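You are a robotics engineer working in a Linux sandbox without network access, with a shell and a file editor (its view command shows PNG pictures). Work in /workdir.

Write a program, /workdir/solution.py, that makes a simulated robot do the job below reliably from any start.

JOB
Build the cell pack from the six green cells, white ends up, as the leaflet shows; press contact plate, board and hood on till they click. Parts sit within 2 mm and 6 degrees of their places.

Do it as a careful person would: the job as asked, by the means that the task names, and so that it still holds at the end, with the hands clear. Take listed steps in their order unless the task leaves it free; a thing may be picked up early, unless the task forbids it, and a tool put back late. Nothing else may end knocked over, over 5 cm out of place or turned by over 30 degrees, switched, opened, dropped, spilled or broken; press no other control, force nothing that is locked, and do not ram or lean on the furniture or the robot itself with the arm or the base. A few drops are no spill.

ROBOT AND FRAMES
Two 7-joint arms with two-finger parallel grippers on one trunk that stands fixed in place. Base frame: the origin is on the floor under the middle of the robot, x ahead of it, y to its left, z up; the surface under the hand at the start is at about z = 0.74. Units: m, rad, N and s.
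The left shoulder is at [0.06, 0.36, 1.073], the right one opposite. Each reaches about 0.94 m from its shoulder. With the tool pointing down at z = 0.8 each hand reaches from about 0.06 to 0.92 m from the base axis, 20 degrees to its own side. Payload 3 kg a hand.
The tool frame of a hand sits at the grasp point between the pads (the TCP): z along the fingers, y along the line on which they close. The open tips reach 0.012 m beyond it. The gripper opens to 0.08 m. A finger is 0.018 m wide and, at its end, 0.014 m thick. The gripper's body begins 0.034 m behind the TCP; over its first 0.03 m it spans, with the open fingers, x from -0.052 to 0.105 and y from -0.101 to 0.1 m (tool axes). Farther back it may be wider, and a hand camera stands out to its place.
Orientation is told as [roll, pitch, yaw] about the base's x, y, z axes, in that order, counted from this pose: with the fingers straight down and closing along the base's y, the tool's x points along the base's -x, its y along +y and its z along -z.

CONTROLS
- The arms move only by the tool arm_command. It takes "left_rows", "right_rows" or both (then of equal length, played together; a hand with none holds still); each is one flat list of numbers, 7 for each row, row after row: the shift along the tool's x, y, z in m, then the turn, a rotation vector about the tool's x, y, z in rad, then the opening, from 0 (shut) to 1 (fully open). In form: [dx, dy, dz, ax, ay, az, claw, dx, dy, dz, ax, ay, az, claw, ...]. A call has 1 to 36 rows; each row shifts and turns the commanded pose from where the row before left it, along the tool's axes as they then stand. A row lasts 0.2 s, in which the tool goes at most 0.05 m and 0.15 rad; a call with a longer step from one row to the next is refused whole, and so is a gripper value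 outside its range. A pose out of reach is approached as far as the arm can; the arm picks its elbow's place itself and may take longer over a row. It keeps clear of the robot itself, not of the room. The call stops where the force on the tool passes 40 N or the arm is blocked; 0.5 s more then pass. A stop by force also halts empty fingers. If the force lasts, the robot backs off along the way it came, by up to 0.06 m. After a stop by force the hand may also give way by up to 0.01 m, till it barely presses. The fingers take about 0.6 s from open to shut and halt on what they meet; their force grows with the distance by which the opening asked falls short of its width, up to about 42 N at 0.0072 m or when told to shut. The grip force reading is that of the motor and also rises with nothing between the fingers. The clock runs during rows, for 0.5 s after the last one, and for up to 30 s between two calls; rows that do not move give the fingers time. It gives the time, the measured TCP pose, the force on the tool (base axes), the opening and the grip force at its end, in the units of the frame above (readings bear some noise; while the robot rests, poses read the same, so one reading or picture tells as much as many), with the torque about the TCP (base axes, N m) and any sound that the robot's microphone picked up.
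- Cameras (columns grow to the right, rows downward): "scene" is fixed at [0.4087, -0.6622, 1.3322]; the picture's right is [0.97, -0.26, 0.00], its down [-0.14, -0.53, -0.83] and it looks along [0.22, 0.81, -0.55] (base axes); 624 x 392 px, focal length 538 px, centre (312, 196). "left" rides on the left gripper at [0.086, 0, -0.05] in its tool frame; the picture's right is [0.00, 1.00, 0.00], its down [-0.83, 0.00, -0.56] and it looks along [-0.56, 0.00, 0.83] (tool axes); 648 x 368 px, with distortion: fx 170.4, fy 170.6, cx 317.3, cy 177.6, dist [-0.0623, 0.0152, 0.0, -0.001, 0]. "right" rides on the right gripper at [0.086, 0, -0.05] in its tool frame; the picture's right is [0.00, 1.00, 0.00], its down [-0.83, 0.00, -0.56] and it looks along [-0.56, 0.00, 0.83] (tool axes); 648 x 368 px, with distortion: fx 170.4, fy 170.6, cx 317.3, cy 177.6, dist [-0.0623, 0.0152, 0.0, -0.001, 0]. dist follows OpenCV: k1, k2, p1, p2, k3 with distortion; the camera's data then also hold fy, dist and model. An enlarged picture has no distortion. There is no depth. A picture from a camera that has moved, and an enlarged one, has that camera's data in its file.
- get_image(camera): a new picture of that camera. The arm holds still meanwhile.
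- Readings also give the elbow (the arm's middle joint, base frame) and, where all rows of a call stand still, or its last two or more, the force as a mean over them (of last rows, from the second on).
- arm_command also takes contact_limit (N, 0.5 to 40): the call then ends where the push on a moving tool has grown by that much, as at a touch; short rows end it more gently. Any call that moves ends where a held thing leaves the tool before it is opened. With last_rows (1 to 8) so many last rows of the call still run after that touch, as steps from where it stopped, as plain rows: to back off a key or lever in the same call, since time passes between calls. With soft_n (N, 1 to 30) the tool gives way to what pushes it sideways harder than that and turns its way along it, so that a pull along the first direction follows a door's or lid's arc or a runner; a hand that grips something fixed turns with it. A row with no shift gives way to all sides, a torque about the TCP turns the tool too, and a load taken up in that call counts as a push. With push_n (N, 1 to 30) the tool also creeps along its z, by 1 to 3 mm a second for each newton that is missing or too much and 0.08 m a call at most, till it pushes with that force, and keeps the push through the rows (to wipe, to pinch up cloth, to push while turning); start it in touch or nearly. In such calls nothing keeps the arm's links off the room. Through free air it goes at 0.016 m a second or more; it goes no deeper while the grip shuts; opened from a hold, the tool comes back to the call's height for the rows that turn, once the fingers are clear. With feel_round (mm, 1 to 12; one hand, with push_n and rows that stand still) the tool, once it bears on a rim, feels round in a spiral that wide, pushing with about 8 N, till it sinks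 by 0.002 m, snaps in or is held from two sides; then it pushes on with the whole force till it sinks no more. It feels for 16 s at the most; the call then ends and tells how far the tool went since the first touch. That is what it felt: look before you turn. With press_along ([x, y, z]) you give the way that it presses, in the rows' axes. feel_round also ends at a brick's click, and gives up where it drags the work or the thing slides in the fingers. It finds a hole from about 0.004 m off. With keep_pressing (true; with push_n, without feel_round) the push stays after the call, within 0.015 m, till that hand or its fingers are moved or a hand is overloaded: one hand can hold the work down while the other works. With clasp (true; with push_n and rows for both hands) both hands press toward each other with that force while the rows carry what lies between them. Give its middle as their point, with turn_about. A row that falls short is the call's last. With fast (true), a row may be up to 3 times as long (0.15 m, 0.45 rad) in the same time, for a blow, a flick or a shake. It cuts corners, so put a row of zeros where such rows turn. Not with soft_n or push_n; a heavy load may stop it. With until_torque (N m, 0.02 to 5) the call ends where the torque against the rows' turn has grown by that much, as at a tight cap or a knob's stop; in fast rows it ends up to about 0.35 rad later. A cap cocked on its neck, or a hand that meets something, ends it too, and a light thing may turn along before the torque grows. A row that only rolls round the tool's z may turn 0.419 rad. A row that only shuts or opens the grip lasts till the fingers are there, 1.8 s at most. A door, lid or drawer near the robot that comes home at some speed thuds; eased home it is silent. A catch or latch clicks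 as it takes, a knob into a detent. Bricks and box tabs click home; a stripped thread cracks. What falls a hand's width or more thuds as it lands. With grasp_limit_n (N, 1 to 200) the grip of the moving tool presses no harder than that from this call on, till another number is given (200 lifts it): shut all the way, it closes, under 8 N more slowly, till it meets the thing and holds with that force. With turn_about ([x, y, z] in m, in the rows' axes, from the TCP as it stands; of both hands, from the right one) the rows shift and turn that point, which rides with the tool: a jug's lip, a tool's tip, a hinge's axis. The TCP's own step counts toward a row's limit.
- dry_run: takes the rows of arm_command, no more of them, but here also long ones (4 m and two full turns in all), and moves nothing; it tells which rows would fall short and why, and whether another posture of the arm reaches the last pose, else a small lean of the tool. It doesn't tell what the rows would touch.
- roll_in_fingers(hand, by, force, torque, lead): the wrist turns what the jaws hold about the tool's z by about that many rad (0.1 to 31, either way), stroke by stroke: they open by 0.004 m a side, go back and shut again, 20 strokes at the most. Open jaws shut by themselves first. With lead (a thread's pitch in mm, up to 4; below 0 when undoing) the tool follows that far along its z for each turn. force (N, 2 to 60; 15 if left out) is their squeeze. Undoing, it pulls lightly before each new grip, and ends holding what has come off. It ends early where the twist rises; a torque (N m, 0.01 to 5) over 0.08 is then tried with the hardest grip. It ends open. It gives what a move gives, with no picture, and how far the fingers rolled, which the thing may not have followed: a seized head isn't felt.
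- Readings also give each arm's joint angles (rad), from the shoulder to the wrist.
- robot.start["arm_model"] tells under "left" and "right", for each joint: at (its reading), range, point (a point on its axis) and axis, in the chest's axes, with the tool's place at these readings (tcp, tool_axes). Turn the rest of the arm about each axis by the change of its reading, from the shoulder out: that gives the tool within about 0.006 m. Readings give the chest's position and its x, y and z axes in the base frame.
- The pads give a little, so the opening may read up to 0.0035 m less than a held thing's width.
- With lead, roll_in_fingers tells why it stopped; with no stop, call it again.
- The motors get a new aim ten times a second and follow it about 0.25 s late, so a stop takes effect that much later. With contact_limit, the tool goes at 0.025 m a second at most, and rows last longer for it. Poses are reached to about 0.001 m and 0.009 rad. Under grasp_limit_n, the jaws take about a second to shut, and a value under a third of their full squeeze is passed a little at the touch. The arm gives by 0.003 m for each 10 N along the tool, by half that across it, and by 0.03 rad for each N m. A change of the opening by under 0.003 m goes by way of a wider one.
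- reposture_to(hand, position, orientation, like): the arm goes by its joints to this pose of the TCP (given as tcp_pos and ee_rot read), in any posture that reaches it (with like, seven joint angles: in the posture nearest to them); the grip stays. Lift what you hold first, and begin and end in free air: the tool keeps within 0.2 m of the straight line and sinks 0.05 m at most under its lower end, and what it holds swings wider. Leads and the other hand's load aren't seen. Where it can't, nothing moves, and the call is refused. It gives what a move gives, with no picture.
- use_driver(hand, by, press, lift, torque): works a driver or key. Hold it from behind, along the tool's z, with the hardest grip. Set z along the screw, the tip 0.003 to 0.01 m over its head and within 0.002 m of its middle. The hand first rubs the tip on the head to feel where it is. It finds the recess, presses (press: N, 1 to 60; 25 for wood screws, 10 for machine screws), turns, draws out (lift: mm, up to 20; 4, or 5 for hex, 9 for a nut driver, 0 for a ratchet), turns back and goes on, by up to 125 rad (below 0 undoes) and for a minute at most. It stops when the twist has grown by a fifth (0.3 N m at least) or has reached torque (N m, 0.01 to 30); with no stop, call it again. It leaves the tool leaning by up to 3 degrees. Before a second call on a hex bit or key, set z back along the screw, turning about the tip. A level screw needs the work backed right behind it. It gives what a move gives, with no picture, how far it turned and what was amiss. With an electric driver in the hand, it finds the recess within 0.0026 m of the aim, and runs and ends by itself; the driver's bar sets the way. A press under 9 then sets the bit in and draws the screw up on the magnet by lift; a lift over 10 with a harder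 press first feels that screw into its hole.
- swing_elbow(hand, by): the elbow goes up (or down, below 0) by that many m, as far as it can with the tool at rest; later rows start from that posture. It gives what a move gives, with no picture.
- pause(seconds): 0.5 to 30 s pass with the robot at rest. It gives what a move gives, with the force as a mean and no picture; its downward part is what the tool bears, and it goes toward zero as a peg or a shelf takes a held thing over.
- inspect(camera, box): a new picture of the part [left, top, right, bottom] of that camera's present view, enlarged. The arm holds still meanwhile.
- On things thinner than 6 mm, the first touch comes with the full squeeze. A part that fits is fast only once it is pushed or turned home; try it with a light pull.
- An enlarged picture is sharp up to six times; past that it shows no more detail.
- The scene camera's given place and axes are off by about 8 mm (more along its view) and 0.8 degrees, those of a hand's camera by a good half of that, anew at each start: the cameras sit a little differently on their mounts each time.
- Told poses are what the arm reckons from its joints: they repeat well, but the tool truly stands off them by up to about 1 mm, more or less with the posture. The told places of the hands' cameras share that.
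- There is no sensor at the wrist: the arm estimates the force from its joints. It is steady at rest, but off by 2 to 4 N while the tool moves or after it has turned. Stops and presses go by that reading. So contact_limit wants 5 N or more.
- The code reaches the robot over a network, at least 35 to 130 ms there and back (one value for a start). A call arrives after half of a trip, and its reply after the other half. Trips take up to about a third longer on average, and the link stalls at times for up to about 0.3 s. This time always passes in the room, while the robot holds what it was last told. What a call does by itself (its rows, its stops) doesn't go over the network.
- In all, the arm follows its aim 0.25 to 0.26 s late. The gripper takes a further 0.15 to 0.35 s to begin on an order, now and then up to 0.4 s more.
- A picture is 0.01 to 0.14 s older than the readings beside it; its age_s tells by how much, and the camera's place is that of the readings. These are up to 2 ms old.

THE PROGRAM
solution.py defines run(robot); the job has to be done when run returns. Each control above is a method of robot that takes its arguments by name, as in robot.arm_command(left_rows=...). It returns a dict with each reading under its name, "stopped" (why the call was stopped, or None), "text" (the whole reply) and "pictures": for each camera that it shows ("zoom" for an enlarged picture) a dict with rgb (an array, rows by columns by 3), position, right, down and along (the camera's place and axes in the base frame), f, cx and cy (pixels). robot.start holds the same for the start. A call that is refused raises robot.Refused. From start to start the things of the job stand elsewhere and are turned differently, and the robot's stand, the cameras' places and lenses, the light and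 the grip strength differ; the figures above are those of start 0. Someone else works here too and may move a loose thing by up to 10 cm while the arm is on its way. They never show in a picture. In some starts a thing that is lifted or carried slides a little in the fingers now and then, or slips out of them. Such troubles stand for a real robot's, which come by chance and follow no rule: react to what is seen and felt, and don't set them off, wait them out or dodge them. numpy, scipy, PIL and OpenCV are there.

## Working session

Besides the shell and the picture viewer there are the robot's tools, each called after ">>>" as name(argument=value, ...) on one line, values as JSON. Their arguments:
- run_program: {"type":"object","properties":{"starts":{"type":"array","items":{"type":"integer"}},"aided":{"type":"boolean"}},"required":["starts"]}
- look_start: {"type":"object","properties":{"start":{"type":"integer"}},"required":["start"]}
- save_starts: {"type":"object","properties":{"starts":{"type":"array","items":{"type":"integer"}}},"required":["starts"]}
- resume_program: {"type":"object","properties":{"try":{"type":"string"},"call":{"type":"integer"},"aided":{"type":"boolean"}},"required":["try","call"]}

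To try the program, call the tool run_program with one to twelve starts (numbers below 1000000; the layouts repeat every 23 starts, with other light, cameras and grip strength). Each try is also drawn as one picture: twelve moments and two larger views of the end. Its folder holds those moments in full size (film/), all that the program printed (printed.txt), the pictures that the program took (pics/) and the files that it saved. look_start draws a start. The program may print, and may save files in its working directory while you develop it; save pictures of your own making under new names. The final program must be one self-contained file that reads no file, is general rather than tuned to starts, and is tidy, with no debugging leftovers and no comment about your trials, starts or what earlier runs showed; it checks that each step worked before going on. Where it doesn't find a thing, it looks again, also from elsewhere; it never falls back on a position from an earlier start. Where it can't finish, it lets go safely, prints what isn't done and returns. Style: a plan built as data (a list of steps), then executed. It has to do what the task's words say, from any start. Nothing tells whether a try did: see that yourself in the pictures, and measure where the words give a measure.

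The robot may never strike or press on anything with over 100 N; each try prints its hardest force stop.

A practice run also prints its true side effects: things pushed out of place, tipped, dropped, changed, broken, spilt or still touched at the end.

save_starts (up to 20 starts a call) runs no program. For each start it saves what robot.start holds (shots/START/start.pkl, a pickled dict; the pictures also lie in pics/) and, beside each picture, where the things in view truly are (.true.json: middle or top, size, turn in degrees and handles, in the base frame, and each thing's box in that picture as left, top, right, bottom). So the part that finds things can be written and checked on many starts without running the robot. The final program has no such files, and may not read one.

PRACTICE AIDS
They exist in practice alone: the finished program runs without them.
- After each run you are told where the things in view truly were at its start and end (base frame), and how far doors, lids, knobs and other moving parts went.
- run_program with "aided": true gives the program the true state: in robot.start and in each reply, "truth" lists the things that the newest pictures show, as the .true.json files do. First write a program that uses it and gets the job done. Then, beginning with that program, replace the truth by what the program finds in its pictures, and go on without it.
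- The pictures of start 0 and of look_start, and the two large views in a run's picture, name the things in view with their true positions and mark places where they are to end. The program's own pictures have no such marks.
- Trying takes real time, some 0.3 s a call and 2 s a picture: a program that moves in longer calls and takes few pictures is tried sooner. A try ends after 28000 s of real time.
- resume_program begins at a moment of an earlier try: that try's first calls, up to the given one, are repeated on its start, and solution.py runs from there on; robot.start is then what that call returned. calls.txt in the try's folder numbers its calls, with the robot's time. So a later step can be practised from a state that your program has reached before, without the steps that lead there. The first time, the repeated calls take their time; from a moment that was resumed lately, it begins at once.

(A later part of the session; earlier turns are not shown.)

View /workdir/dev/v.png

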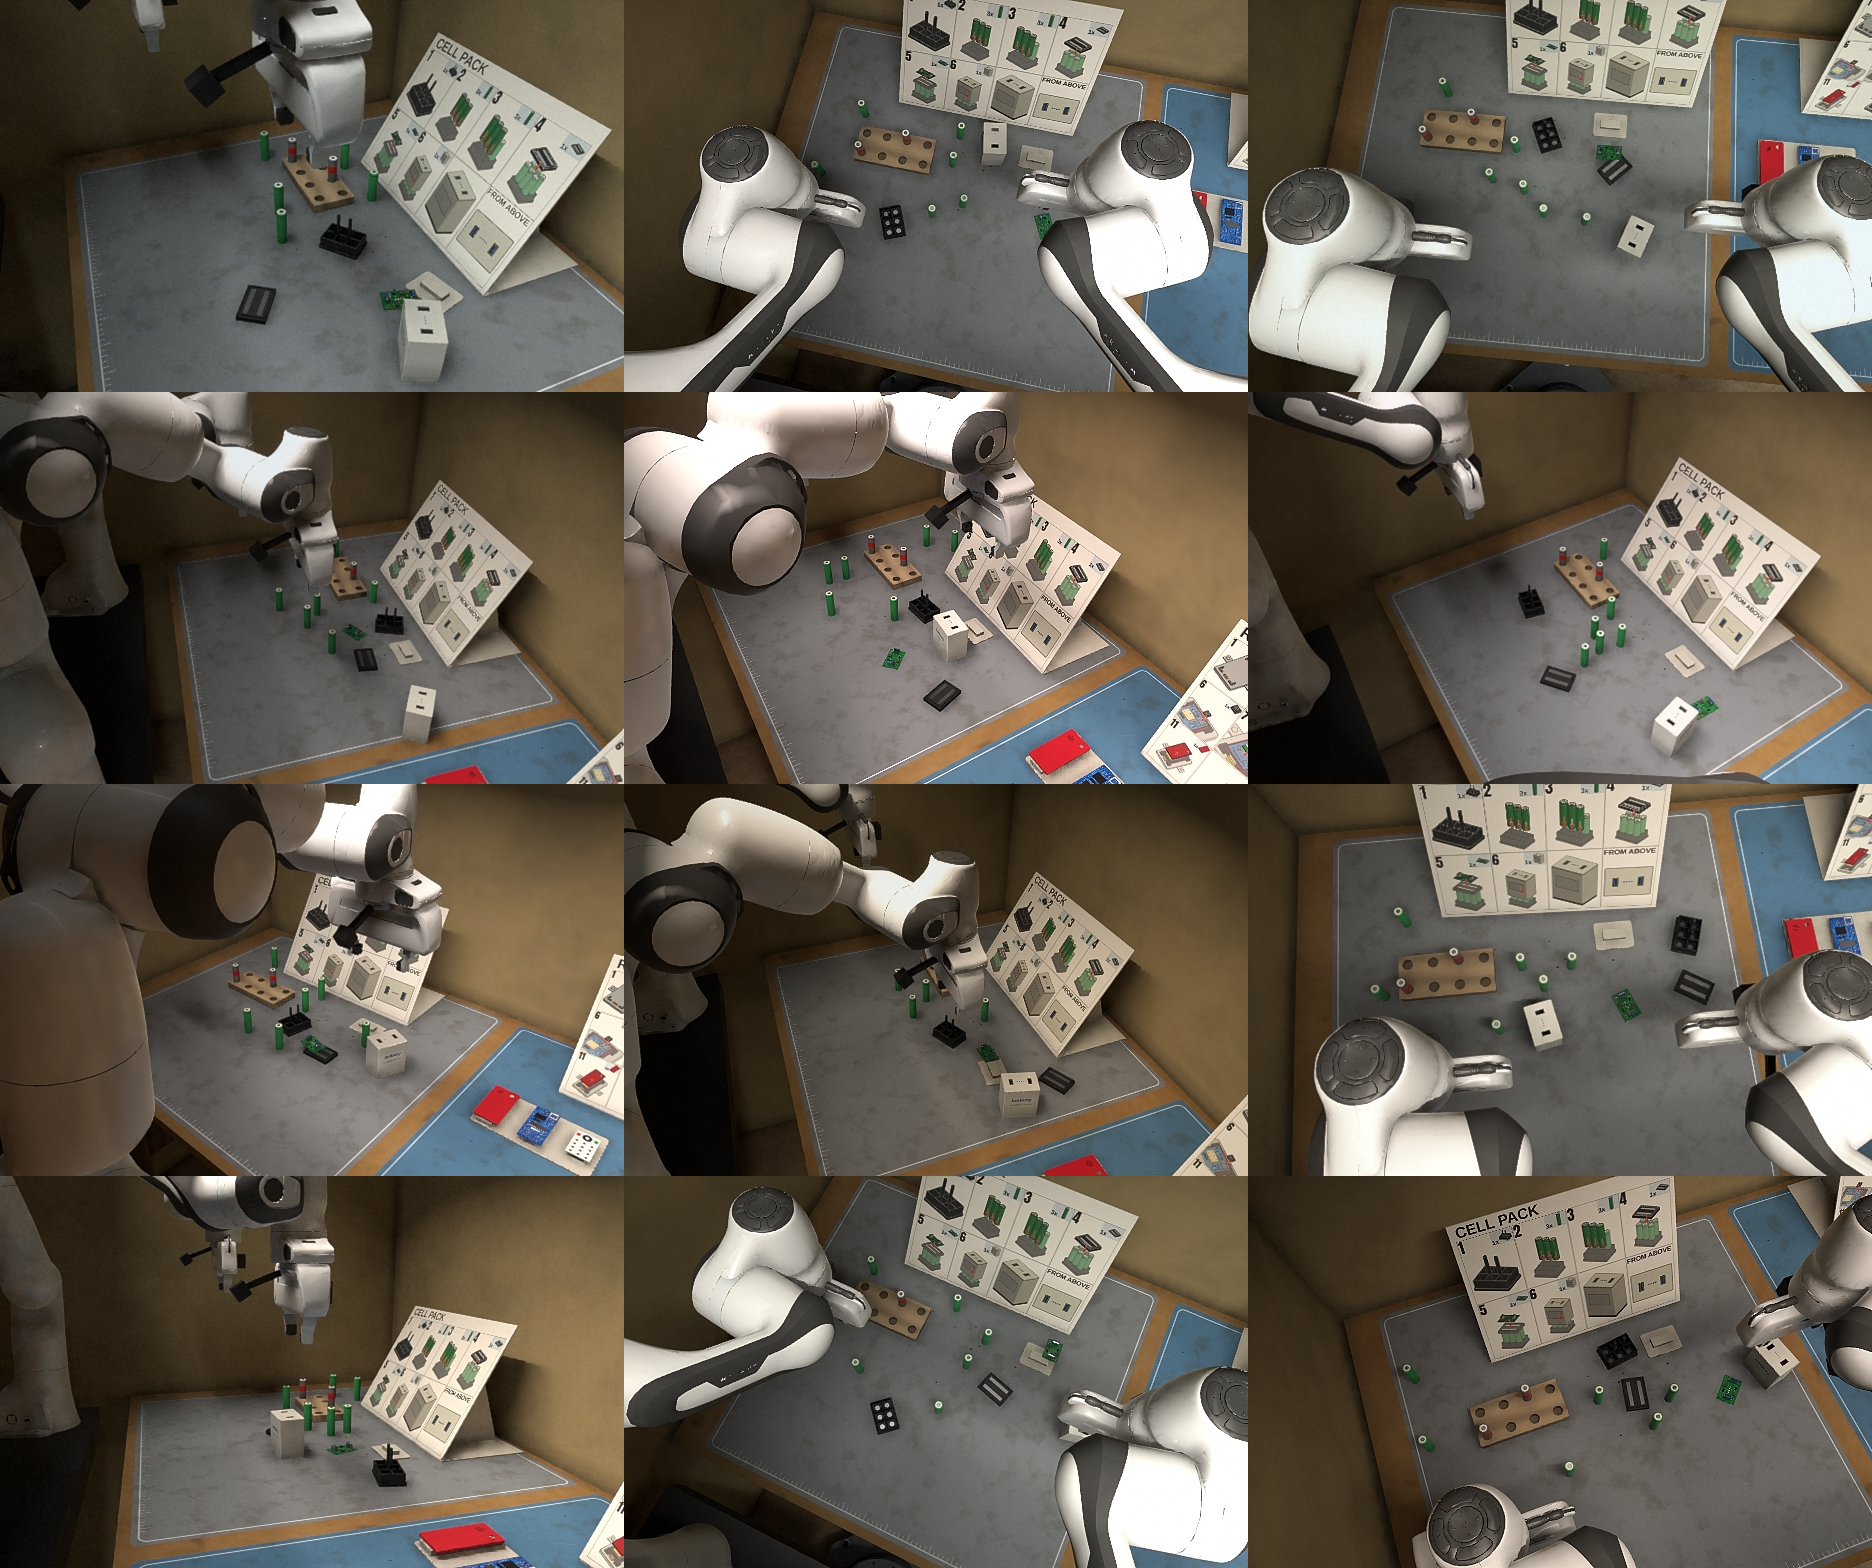

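```bash
cd /workdir && cat > dev/base.py <<'E'
import numpy as np, cv2, pickle, time, os
from scipy.spatial.transform import Rotation as Rot
R0=np.diag([-1.,1.,-1.])
def Rz(a): return Rot.from_euler('z',a).as_matrix()
def ori(yaw=0,pitch=0,roll=0): return Rot.from_euler('xyz',[roll,pitch,yaw]).as_matrix()@R0
class Bot:
    def __init__(s,robot):
        s.r=robot; s.last=robot.start; s.claw={'left':1.,'right':1.}; s.n=0
    def pose(s,h):
        return np.array(s.last[h+'_tcp_pos']),Rot.from_euler('xyz',s.last[h+'_ee_rot']).as_matrix()@R0
    def rows(s,h,p,R,claw=None,step=0.045,rstep=0.14):
        p0,Ra=s.pose(h)
        if R is None: R=Ra
        if claw is not None: s.claw[h]=claw
        rv=Rot.from_matrix(Ra.T@R).as_rotvec()
        n=int(max(1,np.ceil(np.linalg.norm(p-p0)/step),np.ceil(np.linalg.norm(rv)/rstep)))
        out=[]
        for i in range(n):
            Ri=Ra@Rot.from_rotvec(rv*i/n).as_matrix()
            out.append([*(Ri.T@(p-p0)/n),*(rv/n),s.claw[h]])
        return out
    def go(s,h,p,R=None,claw=None,step=0.045,**kw):
        rows=s.rows(h,np.array(p,float),R,claw,step)
        for i in range(0,len(rows),36):
            s.last=s.r.arm_command(**{h+'_rows':[float(v) for r in rows[i:i+36] for v in r]},**kw)
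            if s.last['stopped']: print('STOP',s.last['stopped']); break
        return s.last
    def cmd(s,h,rows,**kw):
        s.last=s.r.arm_command(**{h+'_rows':[float(v) for r in rows for v in r]},**kw); s.claw[h]=rows[-1][6]
        return s.last
    def pic(s,c):
        r=s.r.get_image(camera=c); s.truth=r.get('truth'); return r['pictures'][c]
    def zoom(s,c,box):
        r=s.r.inspect(camera=c,box=[int(round(b)) for b in box]); s.zr=r; return r['pictures']['zoom']
def project(pic,P):
    P=np.atleast_2d(P)-pic['position']
    x=P@pic['right'];y=P@pic['down'];z=P@pic['along'];x=x/z;y=y/z
    if pic.get('dist') is not None:
        k1,k2,p1,p2,k3=pic['dist'];r2=x*x+y*y;g=1+k1*r2+k2*r2*r2+k3*r2**3
        x,y=x*g+2*p1*x*y+p2*(r2+2*x*x),y*g+p1*(r2+2*y*y)+2*p2*x*y
    return np.c_[pic['cx']+pic['f']*x,pic['cy']+pic.get('fy',pic['f'])*y]
def save(name,pic):
    cv2.imwrite(name+'.png',pic['rgb'][:,:,::-1]); pickle.dump(pic,open(name+'.pkl','wb'))
E
cat dev/base.py > solution.py; cat >> solution.py <<'E'
def run(robot):
    b=Bot(robot)
    print(os.getcwd(), dir(robot))
    print(robot.start.get('truth'))
    b.go('right',[0.5,-0.4,1.05],ori())
    r=b.go('left',[0.70,0.06,0.98],ori(0,-0.45))
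    print(r['text']); print(r.keys(), r['pictures'].keys())
    t=time.time(); p=b.pic('left'); print('pic',time.time()-t); save('x_leaf',p)
    t=time.time(); z=b.zoom('left',[200,100,440,280]); print('zoom',time.time()-t); save('x_leafz',z)
    print(b.zr['text'],{k:(v if k!='rgb' else v.shape) for k,v in z.items()})
    z=b.zoom('left',[300,150,340,250]); print({k:(v if k!='rgb' else v.shape) for k,v in z.items()})
    z=b.zoom('left',[0,0,60,60]); print({k:(v if k!='rgb' else v.shape) for k,v in z.items()})
    z=b.zoom('left',[0,0,648,368]); print({k:(v if k!='rgb' else v.shape) for k,v in z.items()})
    z=b.zoom('scene',[270,0,500,140]); print({k:(v if k!='rgb' else v.shape) for k,v in z.items()}); save('x_sc',z)
E
```

```text
(no output)
```

>>> run_program(starts=[2], aided=true)

```text
start 2: the program ran to its end; ended at 5 s after 8 calls; force stops 0; side effects: none; picture: runs/003_start2/film.png
truly, at the start (base frame, m): cell tray middle [0.543, 0.217, 0.772], turned 23.0 degrees; green cell middle [0.581, 0.133, 0.773], turned -2.0 degrees; green cell middle [0.707, 0.112, 0.773], turned -100.0 degrees; green cell middle [0.779, 0.109, 0.773], turned -153.0 degrees; green cell middle [0.786, 0.341, 0.773], turned 156.0 degrees; green cell middle [0.623, 0.405, 0.773], turned -116.0 degrees; green cell middle [0.617, 0.07, 0.773], turned 139.0 degrees; contact plate middle [0.691, -0.18, 0.746], turned 77.0 degrees; usb board middle [0.607, -0.12, 0.746], turned -156.0 degrees; case hood middle [0.759, 0.031, 0.78], turned -170.0 degrees; dead cell middle [0.686, 0.322, 0.778], turned -90.0 degrees; board rest middle [0.76, -0.075, 0.747], turned -90.0 degrees; cell stand middle [0.71, 0.25, 0.749], turned -90.0 degrees; dead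 cell middle [0.734, 0.226, 0.778], turned -90.0 degrees; leaflet middle [0.929, 0.06, 0.873], turned -90.0 degrees; battery cover middle [0.7, -0.436, 0.755], turned -90.0 degrees
truly, at the end (base frame, m): cell tray middle [0.543, 0.217, 0.772], turned 23.0 degrees; green cell middle [0.581, 0.133, 0.773], turned -2.0 degrees; green cell middle [0.707, 0.112, 0.773], turned -100.0 degrees; green cell middle [0.779, 0.109, 0.773], turned -153.0 degrees; green cell middle [0.786, 0.341, 0.773], turned 156.0 degrees; green cell middle [0.623, 0.405, 0.773], turned -116.0 degrees; green cell middle [0.617, 0.07, 0.773], turned 139.0 degrees; contact plate middle [0.691, -0.18, 0.746], turned 77.0 degrees; usb board middle [0.607, -0.12, 0.746], turned -156.0 degrees; case hood middle [0.759, 0.031, 0.78], turned -170.0 degrees; dead cell middle [0.734, 0.226, 0.778], turned -90.0 degrees; leaflet middle [0.929, 0.06, 0.873], turned -90.0 degrees; board rest middle [0.76, -0.075, 0.747], turned -90.0 degrees; cell stand middle [0.71, 0.25, 0.749], turned -90.0 degrees; dead cell middle [0.686, 0.322, 0.778], turned -90.0 degrees; battery cover middle [0.7, -0.436, 0.755], turned -90.0 degrees
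orque: [0.06, 0.15, 0.02]
left_gripper_width: 0.08
left_grip_force: 0.0
left_joint angles: [0.309, 0.424, 0.152, 1.857, -0.518, 0.511, 0.845]
left_elbow: [0.2511, 0.2861, 1.328]
right_tcp_pos: [0.4999, -0.3994, 1.0504]
right_ee_rot: [0.0, 0.0, 0.0]
right_force: [0.6, -0.2, 1.2]
right_wrist_torque: [0.11, 0.04, 0.08]
right_gripper_width: 0.08
right_grip_force: 0.0
right_joint angles: [0.103, -0.298, -0.185, 2.445, -0.065, 0.991, -0.038]
right_elbow: [0.046, -0.3771, 1.399]
left joints allow a turn about the tool's z of: [4.712, -2.094]
chest position: [-0.0, 0.0001, 1.0731]
chest axes: [[1.0, 0.0, 0.0], [0.0, 1.0, 0.0], [0.0, 0.0, 1.0]]
dict_keys(['stopped', 'text', 'time', 'left_tcp_pos', 'left_ee_rot', 'left_force', 'left_wrist_torque', 'left_gripper_width', 'left_grip_force', 'left_joint angles', 'left_elbow', 'right_tcp_pos', 'right_ee_rot', 'right_force', 'right_wrist_torque', 'right_gripper_width', 'right_grip_force', 'right_joint angles', 'right_elbow', "left joints allow a turn about the tool's z of", 'chest position', 'chest axes', 'truth', 'pictures']) dict_keys([])
pic 0.88423752784729
zoom 0.6155836582183838
1.98 times; it has an f, cx and cy of its own {'position': array([0.6   , 0.0596, 0.9897]), 'right': array([-1.6e-03,  1.0e+00,  2.0e-04]), 'down': array([5.032e-01, 7.000e-04, 8.642e-01]), 'along': array([ 0.8642,  0.0015, -0.5032]), 'f': 336.7, 'cx': 317.3, 'cy': 159.7, 'age_s': 0.035, 'rgb': (372, 648, 3)}
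{'position': array([0.6   , 0.0596, 0.9897]), 'right': array([-1.7e-03,  1.0e+00,  2.0e-04]), 'down': array([5.033e-01, 7.000e-04, 8.641e-01]), 'along': array([ 0.8641,  0.0016, -0.5033]), 'f': 628.5, 'cx': 313.7, 'cy': 102.1, 'age_s': 0.034, 'rgb': (372, 648, 3)}
{'position': array([0.6   , 0.0596, 0.9897]), 'right': array([-1.7e-03,  1.0e+00,  3.0e-04]), 'down': array([5.033e-01, 7.000e-04, 8.641e-01]), 'along': array([ 0.8641,  0.0016, -0.5033]), 'f': 985.4, 'cx': 2006.4, 'cy': 1054.4, 'age_s': 0.037, 'rgb': (372, 648, 3)}
{'position': array([0.6   , 0.0595, 0.9897]), 'right': array([-1.7e-03,  1.0e+00,  3.0e-04]), 'down': array([5.034e-01, 7.000e-04, 8.641e-01]), 'along': array([ 0.8641,  0.0016, -0.5034]), 'f': 163.0, 'cx': 317.9, 'cy': 179.1, 'age_s': 0.04, 'rgb': (372, 648, 3)}
{'position': array([0.3756, 0.0752, 1.7366]), 'right': array([ 0.2014, -0.9795,  0.    ]), 'down': array([-0.9495, -0.1952, -0.2457]), 'along': array([ 0.2407,  0.0495, -0.9693]), 'f': 1208.1, 'cx': 113.9, 'cy': 531.8, 'age_s': 0.03, 'rgb': (392, 624, 3)}
```

```bash
cd /workdir && ls -R runs/003_start2 | head -50; head -c 1500 runs/003_start2/printed.txt; cat runs/003_start2/calls.txt | cut -c1-200; cat > dev/mont.py <<'E'
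import sys,cv2,numpy as np
# mont.py cols scale rot files...
cols=int(sys.argv[1]); sc=float(sys.argv[2]); rot=int(sys.argv[3])
ims=[cv2.imread(f) for f in sys.argv[4:]]
if rot: ims=[i[::-1,::-1] for i in ims]
ims=[cv2.resize(i,None,fx=sc,fy=sc,interpolation=cv2.INTER_AREA if sc<1 else cv2.INTER_CUBIC) for i in ims]
import os
g=float(os.environ.get('G',1))
if g!=1: ims=[(255*(i/255.)**g).astype(np.uint8) for i in ims]
h=max(i.shape[0] for i in ims);w=max(i.shape[1] for i in ims)
W=np.zeros((h*((len(ims)+cols-1)//cols),w*cols,3),np.uint8)
for k,i in enumerate(ims):
    W[k//cols*h:k//cols*h+i.shape[0],k%cols*w:k%cols*w+i.shape[1]]=i
    cv2.putText(W,os.path.basename(sys.argv[4+k])[:-4],(k%cols*w+3,k//cols*h+12),0,0.4,(0,255,255),1)
cv2.imwrite('/workdir/dev/v.png',W)
E
cd runs/003_start2; python3 ../../dev/mont.py 2 1.2 1 $(find . -name 'x_leaf*.png')
```

```text
runs/003_start2:
calls.txt
film
film.png
pics
printed.txt
solution.py
x_leaf.pkl
x_leaf.png
x_leafz.pkl
x_leafz.png
x_sc.pkl
x_sc.png

runs/003_start2/film:
00_0s.png
01_0s.png
02_0s.png
03_5s.png
04_5s.png
05_5s.png
06_5s.png
07_5s.png
08_5s.png
09_5s.png
10_5s.png
11_5s.png

runs/003_start2/pics:
000_left.json
000_left.png
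000_right.json
000_right.png
000_scene.json
000_scene.png
003_left.json
003_left.png
004_zoom.json
004_zoom.png
006_zoom.json
006_zoom.png
007_zoom.json
007_zoom.png
008_zoom.json
008_zoom.png
009_zoom.json
009_zoom.png
/workdir/runs/003_start2 ['Refused', '__class__', '__delattr__', '__dict__', '__dir__', '__doc__', '__eq__', '__firstlineno__', '__format__', '__ge__', '__getattr__', '__getattribute__', '__getstate__', '__gt__', '__hash__', '__init__', '__init_subclass__', '__le__', '__lt__', '__module__', '__ne__', '__new__', '__reduce__', '__reduce_ex__', '__repr__', '__setattr__', '__sizeof__', '__static_attributes__', '__str__', '__subclasshook__', '__weakref__', '_answer', '_n', 'start']
[{'name': 'cell tray', 'centre': [0.543, 0.217, 0.772], 'size': [0.072, 0.05, 0.063], 'yaw': 23.0, 'tilt': 0, 'foot_top_z': [0.74, 0.803]}, {'name': 'green cell', 'centre': [0.581, 0.133, 0.773], 'size': [0.018, 0.018, 0.065], 'yaw': -2.0, 'tilt': 0, 'foot_top_z': [0.74, 0.805]}, {'name': 'green cell', 'centre': [0.707, 0.112, 0.773], 'size': [0.018, 0.018, 0.065], 'yaw': -100.0, 'tilt': 0, 'foot_top_z': [0.74, 0.805]}, {'name': 'green cell', 'centre': [0.779, 0.109, 0.773], 'size': [0.018, 0.018, 0.065], 'yaw': -153.0, 'tilt': 0, 'foot_top_z': [0.74, 0.805]}, {'name': 'green cell', 'centre': [0.786, 0.341, 0.773], 'size': [0.018, 0.018, 0.065], 'yaw': 156.0, 'tilt': 0, 'foot_top_z': [0.74, 0.805]}, {'name': 'green cell', 'centre': [0.623, 0.405, 0.773], 'size': [0.018, 0.018, 0.065], 'yaw': -116.0, 'tilt': 0, 'foot_top_z': [0.74, 0.805]}, {'name': 'green cell', 'centre': [0.617, 0.07, 0.773], 'size': [0.018, 0.018, 0.065], 'yaw': 139.0, 'tilt': 0, 'foot_top_z': [0.74, 0.805]}, {'name': 'contact plate',1 2.0 s arm_command
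2 4.9 s arm_command
3 4.9 s get_image
4 5.0 s inspect
5 5.1 s inspect
6 5.2 s inspect
7 5.2 s inspect
8 5.3 s inspect
```

View /workdir/dev/v.png

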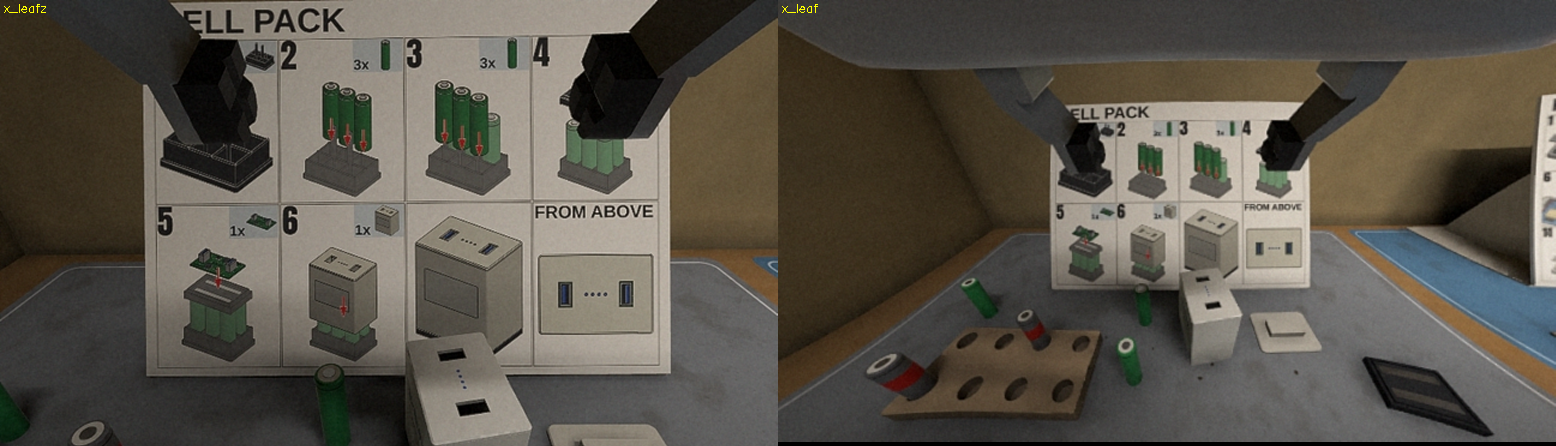

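```bash
cd /workdir && cat >> dev/base.py <<'E'
CAM=np.array([0.086,0,-0.05])
def zoom_on(b,h,P,half,pic=None):
    p,R=b.pose(h)
    pic=dict(b.r.start['pictures'][h]); 
    pic.update(position=p+R@CAM,right=R[:,1],down=R@[-0.828,0,-0.5606],along=R@[-0.5606,0,0.828])
    P=np.array(P,float)
    c=project(pic,P)[0]; d=(P-pic['position'])@pic['along']; r=half/d*pic['f']
    return b.zoom(h,[max(0,c[0]-r*1.7),max(0,c[1]-r),min(648,c[0]+r*1.7),min(368,c[1]+r)])
def cam_at(b,h,C,R):
    return b.go(h,np.array(C)-R@CAM,R)
E
cat dev/base.py > solution.py; cat >> solution.py <<'E'
def run(robot):
    b=Bot(robot)
    b.go('right',[0.5,-0.4,1.05],ori())
    r=b.go('left',[0.74,0.06,1.08],ori(0,-0.55))
    save('l',b.pic('left'))
    k=0
    for (x,z) in ((0.965,0.925),(0.885,0.805)):
        for y in (0.2,0.107,0.013,-0.08):
            save('leaf%d'%k,zoom_on(b,'left',[x,y,z],0.075));k+=1
    b.go('left',[0.6,0.2,1.05],ori())
    T=np.array([0.543,0.217,0.765])
    k=0
    for yaw,d,hh in ((23,0.0,0.2),(23,0.1,0.13),(-67,0.1,0.13),(-22,0.15,0.13)):
        a=np.radians(yaw)
        cam_at(b,'left',T+[-d*np.cos(a),-d*np.sin(a),hh],ori(a))
        save('tray%d'%k,zoom_on(b,'left',T,0.05));k+=1
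    b.go('left',[0.5,0.4,1.05],ori())
    for nm,T,y0 in (('plate',[0.691,-0.18,0.746],77-90),('board',[0.607,-0.12,0.746],24-90)):
      k=0;T=np.array(T)
      for yaw,d,hh in ((0,0.0,0.15),(0,0.1,0.1),(90,0.1,0.1),(45,0.15,0.1)):
        a=np.radians(yaw+y0)
        cam_at(b,'right',T+[-d*np.cos(a),-d*np.sin(a),hh+0.1],ori(a))
        cam_at(b,'right',T+[-d*np.cos(a),-d*np.sin(a),hh],ori(a))
        save(nm+'%d'%k,zoom_on(b,'right',T,0.033));k+=1
E
```

```text
(no output)
```

>>> run_program(starts=[2], aided=true)

```text
start 2: the program ran to its end; ended at 46 s after 45 calls; force stops 0; side effects: none; picture: runs/004_start2/film.png
truly, at the start (base frame, m): cell tray middle [0.543, 0.217, 0.772], turned 23.0 degrees; green cell middle [0.581, 0.133, 0.773], turned -2.0 degrees; green cell middle [0.707, 0.112, 0.773], turned -100.0 degrees; green cell middle [0.779, 0.109, 0.773], turned -153.0 degrees; green cell middle [0.786, 0.341, 0.773], turned 156.0 degrees; green cell middle [0.623, 0.405, 0.773], turned -116.0 degrees; green cell middle [0.617, 0.07, 0.773], turned 139.0 degrees; contact plate middle [0.691, -0.18, 0.746], turned 77.0 degrees; usb board middle [0.607, -0.12, 0.746], turned -156.0 degrees; case hood middle [0.759, 0.031, 0.78], turned -170.0 degrees; dead cell middle [0.686, 0.322, 0.778], turned -90.0 degrees; board rest middle [0.76, -0.075, 0.747], turned -90.0 degrees; cell stand middle [0.71, 0.25, 0.749], turned -90.0 degrees; dead cell middle [0.734, 0.226, 0.778], turned -90.0 degrees; leaflet middle [0.929, 0.06, 0.873], turned -90.0 degrees; battery cover middle [0.7, -0.436, 0.755], turned -90.0 degrees
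truly, at the end (base frame, m): cell tray middle [0.543, 0.217, 0.772], turned 23.0 degrees; green cell middle [0.581, 0.133, 0.773], turned -2.0 degrees; green cell middle [0.707, 0.112, 0.773], turned -100.0 degrees; green cell middle [0.779, 0.109, 0.773], turned -153.0 degrees; green cell middle [0.786, 0.341, 0.773], turned 156.0 degrees; green cell middle [0.623, 0.405, 0.773], turned -116.0 degrees; green cell middle [0.617, 0.07, 0.773], turned 139.0 degrees; contact plate middle [0.691, -0.18, 0.746], turned 77.0 degrees; usb board middle [0.607, -0.12, 0.746], turned -156.0 degrees; case hood middle [0.759, 0.031, 0.78], turned -170.0 degrees; board rest middle [0.76, -0.075, 0.747], turned -90.0 degrees; dead cell middle [0.686, 0.322, 0.778], turned -90.0 degrees; dead cell middle [0.734, 0.226, 0.778], turned -90.0 degrees; battery cover middle [0.7, -0.436, 0.755], turned -90.0 degrees; cell stand middle [0.71, 0.25, 0.749], turned -90.0 degrees; leaflet middle [0.929, 0.06, 0.873], turned -90.0 degrees
```

```bash
cd /workdir/runs/004_start2 && python3 -c "
import cv2,numpy as np
ims=[cv2.imread(f'leaf{k}.png')[::-1,::-1][:,190:460] for k in range(8)]
W=np.vstack([np.hstack(ims[:4]),np.hstack(ims[4:])])
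cv2.imwrite('../../dev/v.png',cv2.resize((255*(W/255.)**0.7).astype(np.uint8),None,fx=1.5,fy=1.5,interpolation=cv2.INTER_CUBIC))"
```

```text
(no output)
```

View /workdir/dev/v.png

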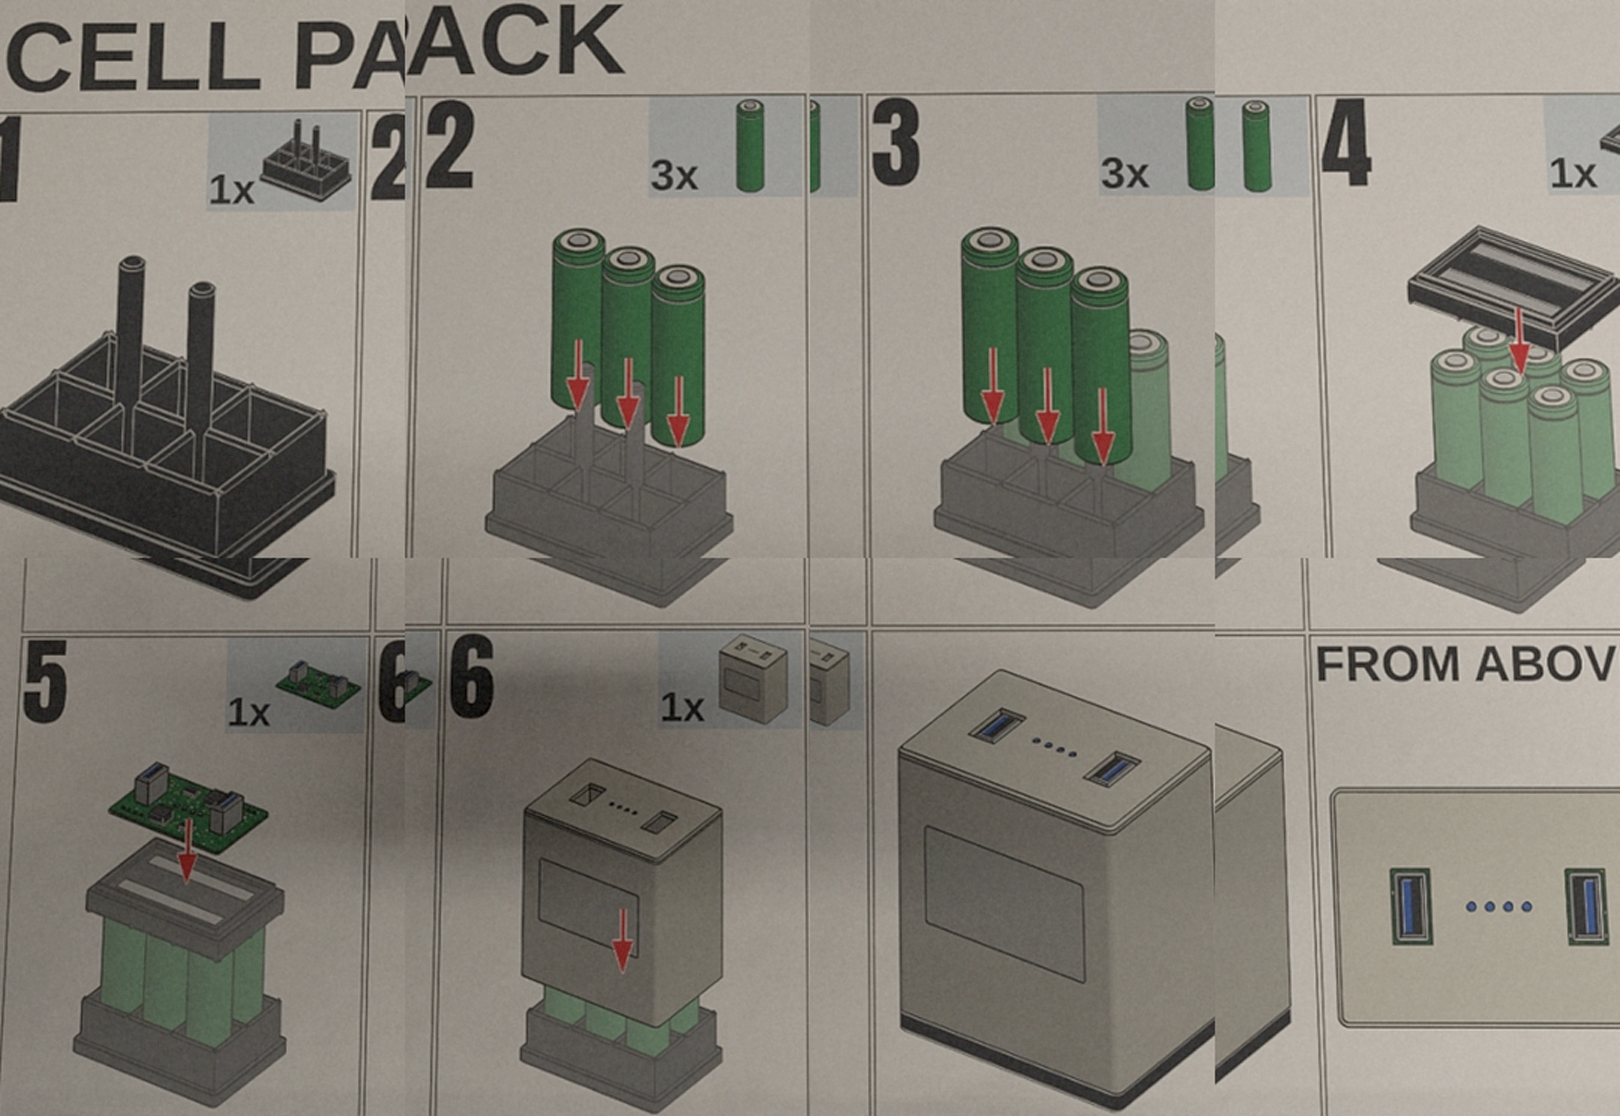

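```bash
cd /workdir/runs/004_start2 && G=0.55 python3 ../../dev/mont.py 3 0.95 1 tray[0-3].png plate[0-3].png board[0-3].png
```

```text
(no output)
```

View /workdir/dev/v.png

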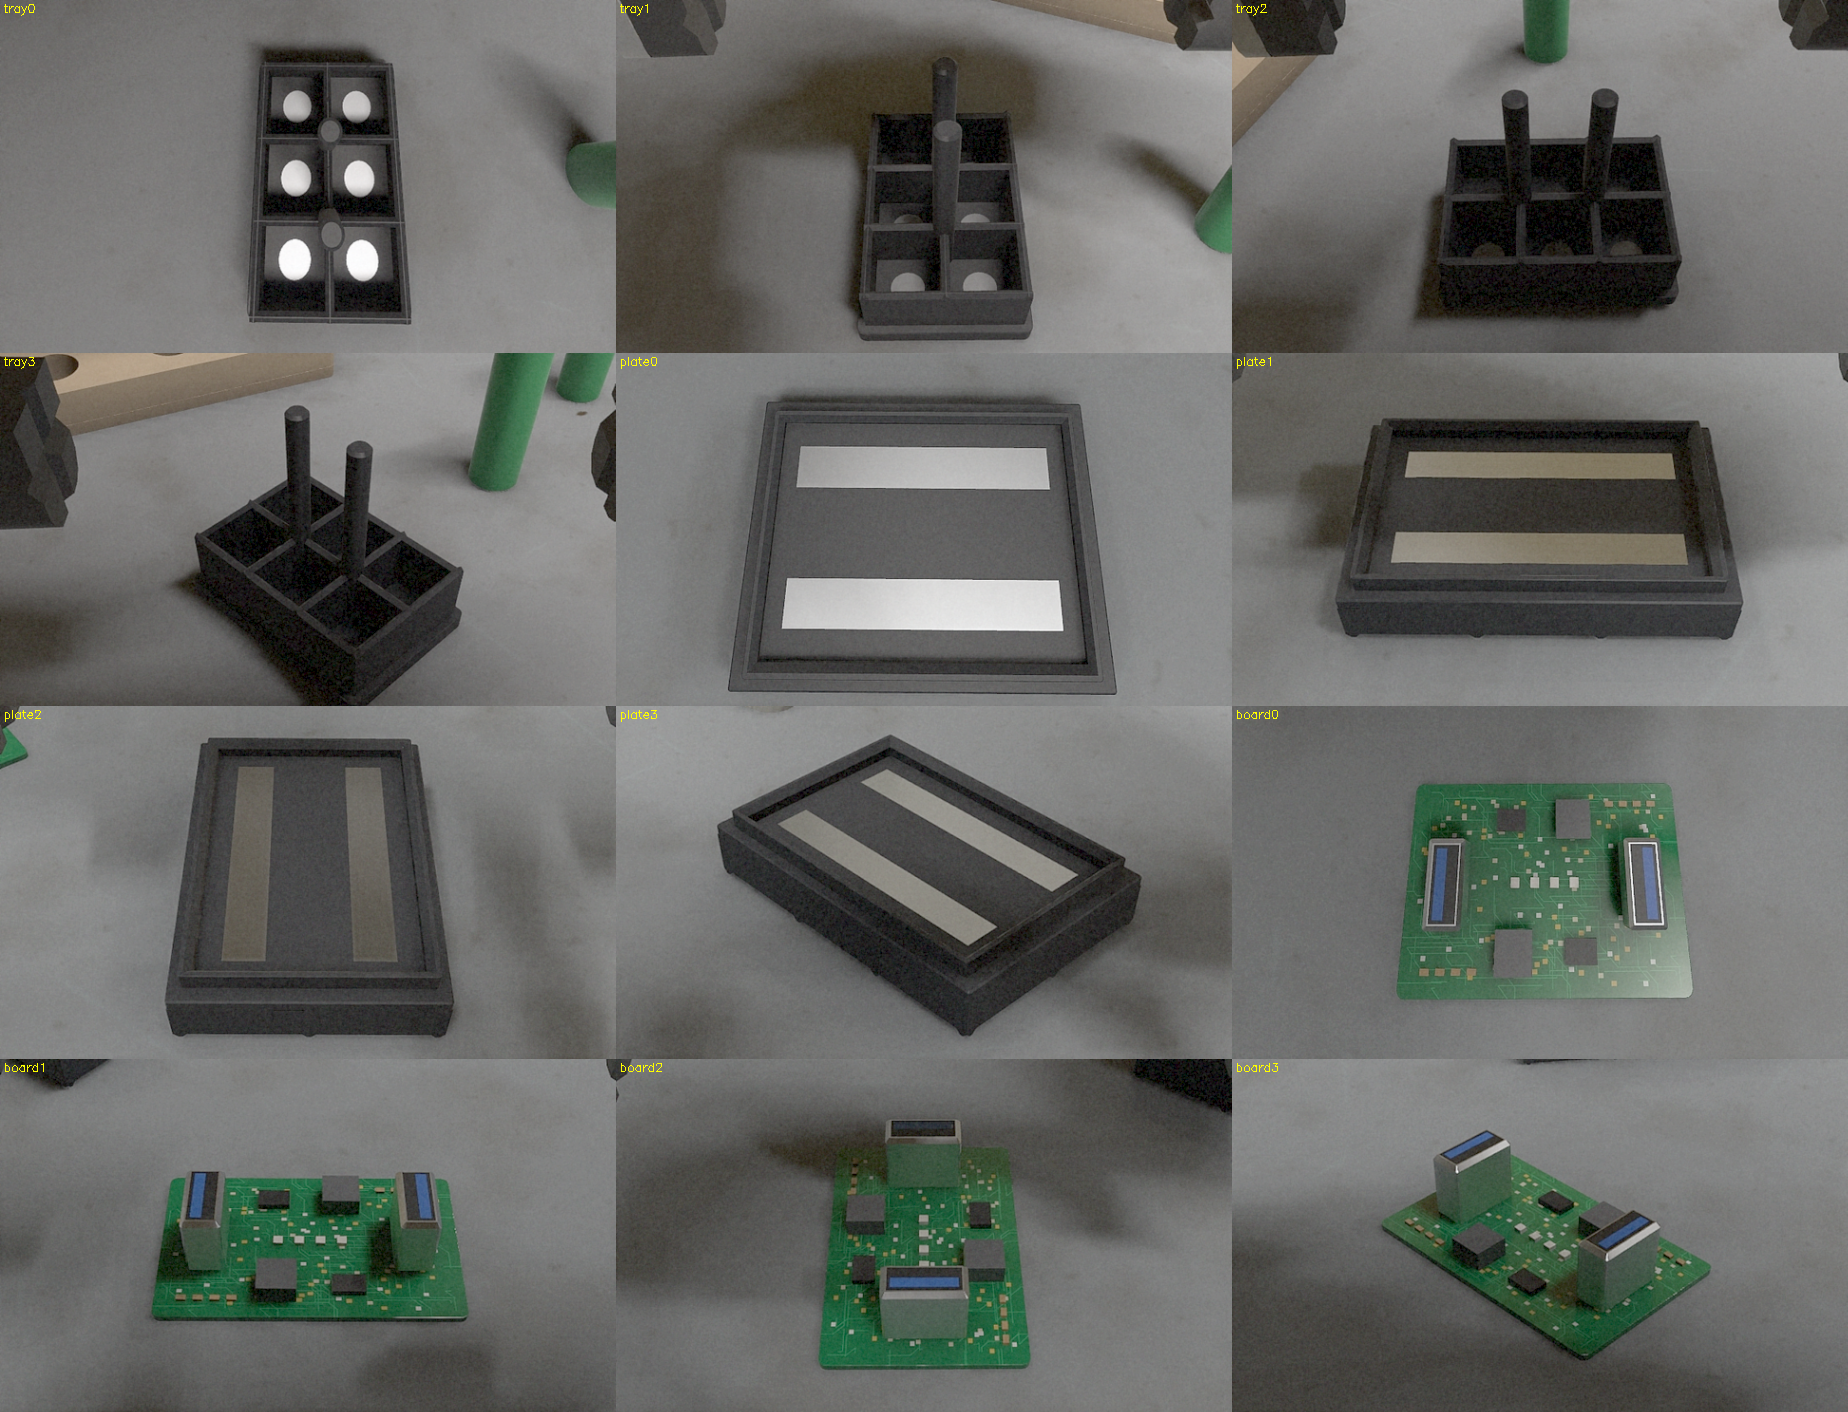

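View /workdir/runs/004_start2/film.png

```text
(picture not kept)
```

```bash
cd /workdir && cat dev/base.py > solution.py; cat >> solution.py <<'E'
def run(robot):
    np.set_printoptions(precision=4,suppress=True,linewidth=200)
    b=Bot(robot)
    def show(t,h='left'): print(t,b.last['time'],b.last[h+'_tcp_pos'],b.last[h+'_ee_rot'],b.last[h+'_force'],b.last[h+'_gripper_width'],b.last[h+'_grip_force'],b.last['stopped'])
    b.go('right',[0.45,-0.3,1.0],ori())
    b.go('left',[0.42,0.1,0.85],ori()); show('go')
    b.cmd('left',[[0,0,0,0,0,0,1]]); show('zero')
    b.cmd('left',[[0,0,0,0,0,0,1]]*3); show('zero')
    for i in range(3):
        b.cmd('left',[[0.0003,0,0,0,0,0,1]]); show('x.3')
    for i in range(3):
        b.cmd('left',[[0,0.0003,0,0,0,0,1]]); show('y.3')
    for i in range(3):
        b.go('left',[0.42,0.1,0.85],ori()); show('go')
    print(robot.dry_run(left_rows=[-0.6,0,0,0,0,0,1]))
    print(robot.dry_run(left_rows=[-0.2,0,0,0,0,0,1,0,0,0,0,0,-3,1,0,0,0,0,0,6,1]))
    print(robot.dry_run(left_rows=[-0.2,0,0,0,0,0,1]))
    # gripper seen from the other hand
    Rr=ori(np.pi/2,-0.9)
    cam_at(b,'right',[0.42,-0.17,0.87],Rr); show('r','right')
    save('g0',zoom_on(b,'right',[0.39,0.1,0.92],0.11))
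    save('g1',zoom_on(b,'right',[0.42,0.06,0.865],0.035))
    b.go('left',[0.42,0.1,0.85],ori(-np.pi/2),claw=0.3)
    b.cmd('left',[[0,0,0,0,0,0,0.3]]*3); show('zero')
    save('g2',zoom_on(b,'right',[0.42,0.1,0.92],0.11))
    save('g3',zoom_on(b,'right',[0.42,0.1,0.865],0.035))
    b.go('right',[0.45,-0.35,1.0],ori())
    a=np.radians(23)
    b.go('left',[0.543,0.217,0.9],ori(a),claw=1)
    b.go('left',[0.543,0.217,0.9],ori(a-np.pi/2),claw=0.6)
    b.go('left',[0.543,0.217,0.79],ori(a-np.pi/2),claw=0.6,step=0.02);show('down')
    b.cmd('left',[[0,0,0,0,0,0,0]],grasp_limit_n=20); show('shut')
    save('g4',b.zoom('left',[220,130,420,270]))
    b.go('left',[0.543,0.217,0.80]); show('up')
    b.go('left',[0.42,0.1,0.80],ori(0),step=0.03); show('mv')
    b.go('left',[0.42,0.1,0.785],ori(0),contact_limit=6); show('set'); print(b.last['text'])
    b.cmd('left',[[0,0,0,0,0,0,0.6]]); show('open')
    b.go('left',[0.42,0.1,0.95]); show('up')
E
```

```text
(no output)
```

>>> run_program(starts=[2])

```text
start 2: the program ran to its end; ended at 42 s after 34 calls; force stops 0; side effects: none; picture: runs/005_start2/film.png
truly, at the start (base frame, m): cell tray middle [0.543, 0.217, 0.772], turned 23.0 degrees; green cell middle [0.581, 0.133, 0.773], turned -2.0 degrees; green cell middle [0.707, 0.112, 0.773], turned -100.0 degrees; green cell middle [0.779, 0.109, 0.773], turned -153.0 degrees; green cell middle [0.786, 0.341, 0.773], turned 156.0 degrees; green cell middle [0.623, 0.405, 0.773], turned -116.0 degrees; green cell middle [0.617, 0.07, 0.773], turned 139.0 degrees; contact plate middle [0.691, -0.18, 0.746], turned 77.0 degrees; usb board middle [0.607, -0.12, 0.746], turned -156.0 degrees; case hood middle [0.759, 0.031, 0.78], turned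 -170.0 degrees; dead cell middle [0.686, 0.322, 0.778], turned -90.0 degrees; board rest middle [0.76, -0.075, 0.747], turned -90.0 degrees; cell stand middle [0.71, 0.25, 0.749], turned -90.0 degrees; dead cell middle [0.734, 0.226, 0.778], turned -90.0 degrees; leaflet middle [0.929, 0.06, 0.873], turned -90.0 degrees; battery cover middle [0.7, -0.436, 0.755], turned -90.0 degrees
truly, at the end (base frame, m): cell tray middle [0.42, 0.1, 0.772], turned 90.0 degrees; green cell middle [0.581, 0.133, 0.773], turned -2.0 degrees; green cell middle [0.707, 0.112, 0.773], turned -100.0 degrees; green cell middle [0.779, 0.109, 0.773], turned -153.0 degrees; green cell middle [0.786, 0.341, 0.773], turned 156.0 degrees; green cell middle [0.623, 0.405, 0.773], turned -116.0 degrees; green cell middle [0.617, 0.07, 0.773], turned 139.0 degrees; contact plate middle [0.691, -0.18, 0.746], turned 77.0 degrees; usb board middle [0.607, -0.12, 0.746], turned -156.0 degrees; case hood middle [0.759, 0.031, 0.78], turned -170.0 degrees; battery cover middle [0.7, -0.436, 0.755], turned -90.0 degrees; dead cell middle [0.734, 0.226, 0.778], turned -90.0 degrees; cell stand middle [0.71, 0.25, 0.749], turned -90.0 degrees; dead cell middle [0.686, 0.322, 0.778], turned -90.0 degrees; circuit board middle [0.7, -0.52, 0.755], turned -90.0 degrees; wide parts rest middle [0.7, -0.52, 0.746], turned -90.0 degrees
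, 3 (row 2: joint 7 at its end (1 is at the shoulder); short by 0.0 m and 0.646 rad; another posture of the arm reaches the last pose)', 'left hand would fall short': 'row 2, 3 (row 2: joint 7 at its end (1 is at the shoulder); short by 0.0 m and 0.646 rad; another posture of the arm reaches the last pose)', 'pictures': {}}
{'stopped': None, 'text': 'every row is in reach', 'every row is in reach': '', 'pictures': {}}
r 16.2 [0.4206, -0.0773, 0.9061] [-0.001, -0.902, 1.571] [0.6, 0.5, 0.3] 0.08 0.1 None
zero 20.6 [0.4198, 0.0998, 0.85] [-0.002, 0.002, -1.571] [2.1, 1.9, -0.1] 0.0238 0.1 None
down 32.2 [0.5423, 0.217, 0.7904] [-0.002, 0.002, -1.166] [0.9, -0.2, -0.3] 0.0475 0.0 None
shut 34.7 [0.5425, 0.2169, 0.7906] [0.002, 0.002, -1.166] [1.3, -0.1, 2.3] 0.0274 17.3 None
up 35.6 [0.5431, 0.2173, 0.7989] [-0.002, 0.002, -1.166] [1.8, -1.1, -2.3] 0.0274 17.6 None
mv 37.9 [0.42, 0.1008, 0.7996] [-0.002, -0.003, -0.007] [2.3, 0.7, -0.3] 0.0274 17.0 None
STOP stopped in row 1 (left hand): the force on the tool changed by as much as was asked; the commanded pose now lies on the row's line, as far along as the tool got
set 39.2 [0.4201, 0.0992, 0.7905] [-0.002, -0.005, 0.0] [-1.4, -1.0, 1.0] 0.0274 17.4 stopped in row 1 (left hand): the force on the tool changed by as much as was asked; the commanded pose now lies on the row's line, as far along as the tool got
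time: 39.2
left_tcp_pos: [0.4201, 0.0992, 0.7905]
left_ee_rot: [-0.002, -0.005, 0.0]
left_force: [-1.4, -1.0, 1.0]
left_wrist_torque: [0.16, -0.18, -0.05]
left_gripper_width: 0.0274
left_grip_force: 17.4
left_joint angles: [0.543, 0.321, 0.066, 2.562, -0.091, 0.257, 0.695]
left_elbow: [0.2089, 0.2629, 1.3469]
right_tcp_pos: [0.4503, -0.3506, 1.0002]
right_ee_rot: [0.002, -0.006, 0.002]
right_force: [-0.2, 0.1, 0.9]
right_wrist_torque: [0.06, -0.12, 0.11]
right_gripper_width: 0.08
right_grip_force: 0.1
right_joint angles: [0.115, -0.387, -0.094, 2.672, -0.045, 0.85, 0.058]
right_elbow: [0.0179, -0.3729, 1.397]
left joints allow a turn about the tool's z of: [5.061, -2.269]
chest position: [-0.0, 0.0001, 1.0731]
chest axes: [[1.0, 0.0, 0.0], [0.0, 1.0, 0.0], [0.0, 0.0, 1.0]]
stopped in row 1 (left hand): the force on the tool changed by as much as was asked; the commanded pose now lies on the row's line, as far along as the tool got
open 40.4 [0.4199, 0.1001, 0.7906] [-0.002, -0.005, 0.0] [-1.8, -1.1, 0.6] 0.0484 0.0 None
up 41.7 [0.42, 0.0995, 0.9496] [-0.002, -0.007, 0.0] [0.2, -1.2, 0.2] 0.0484 0.1 None
```

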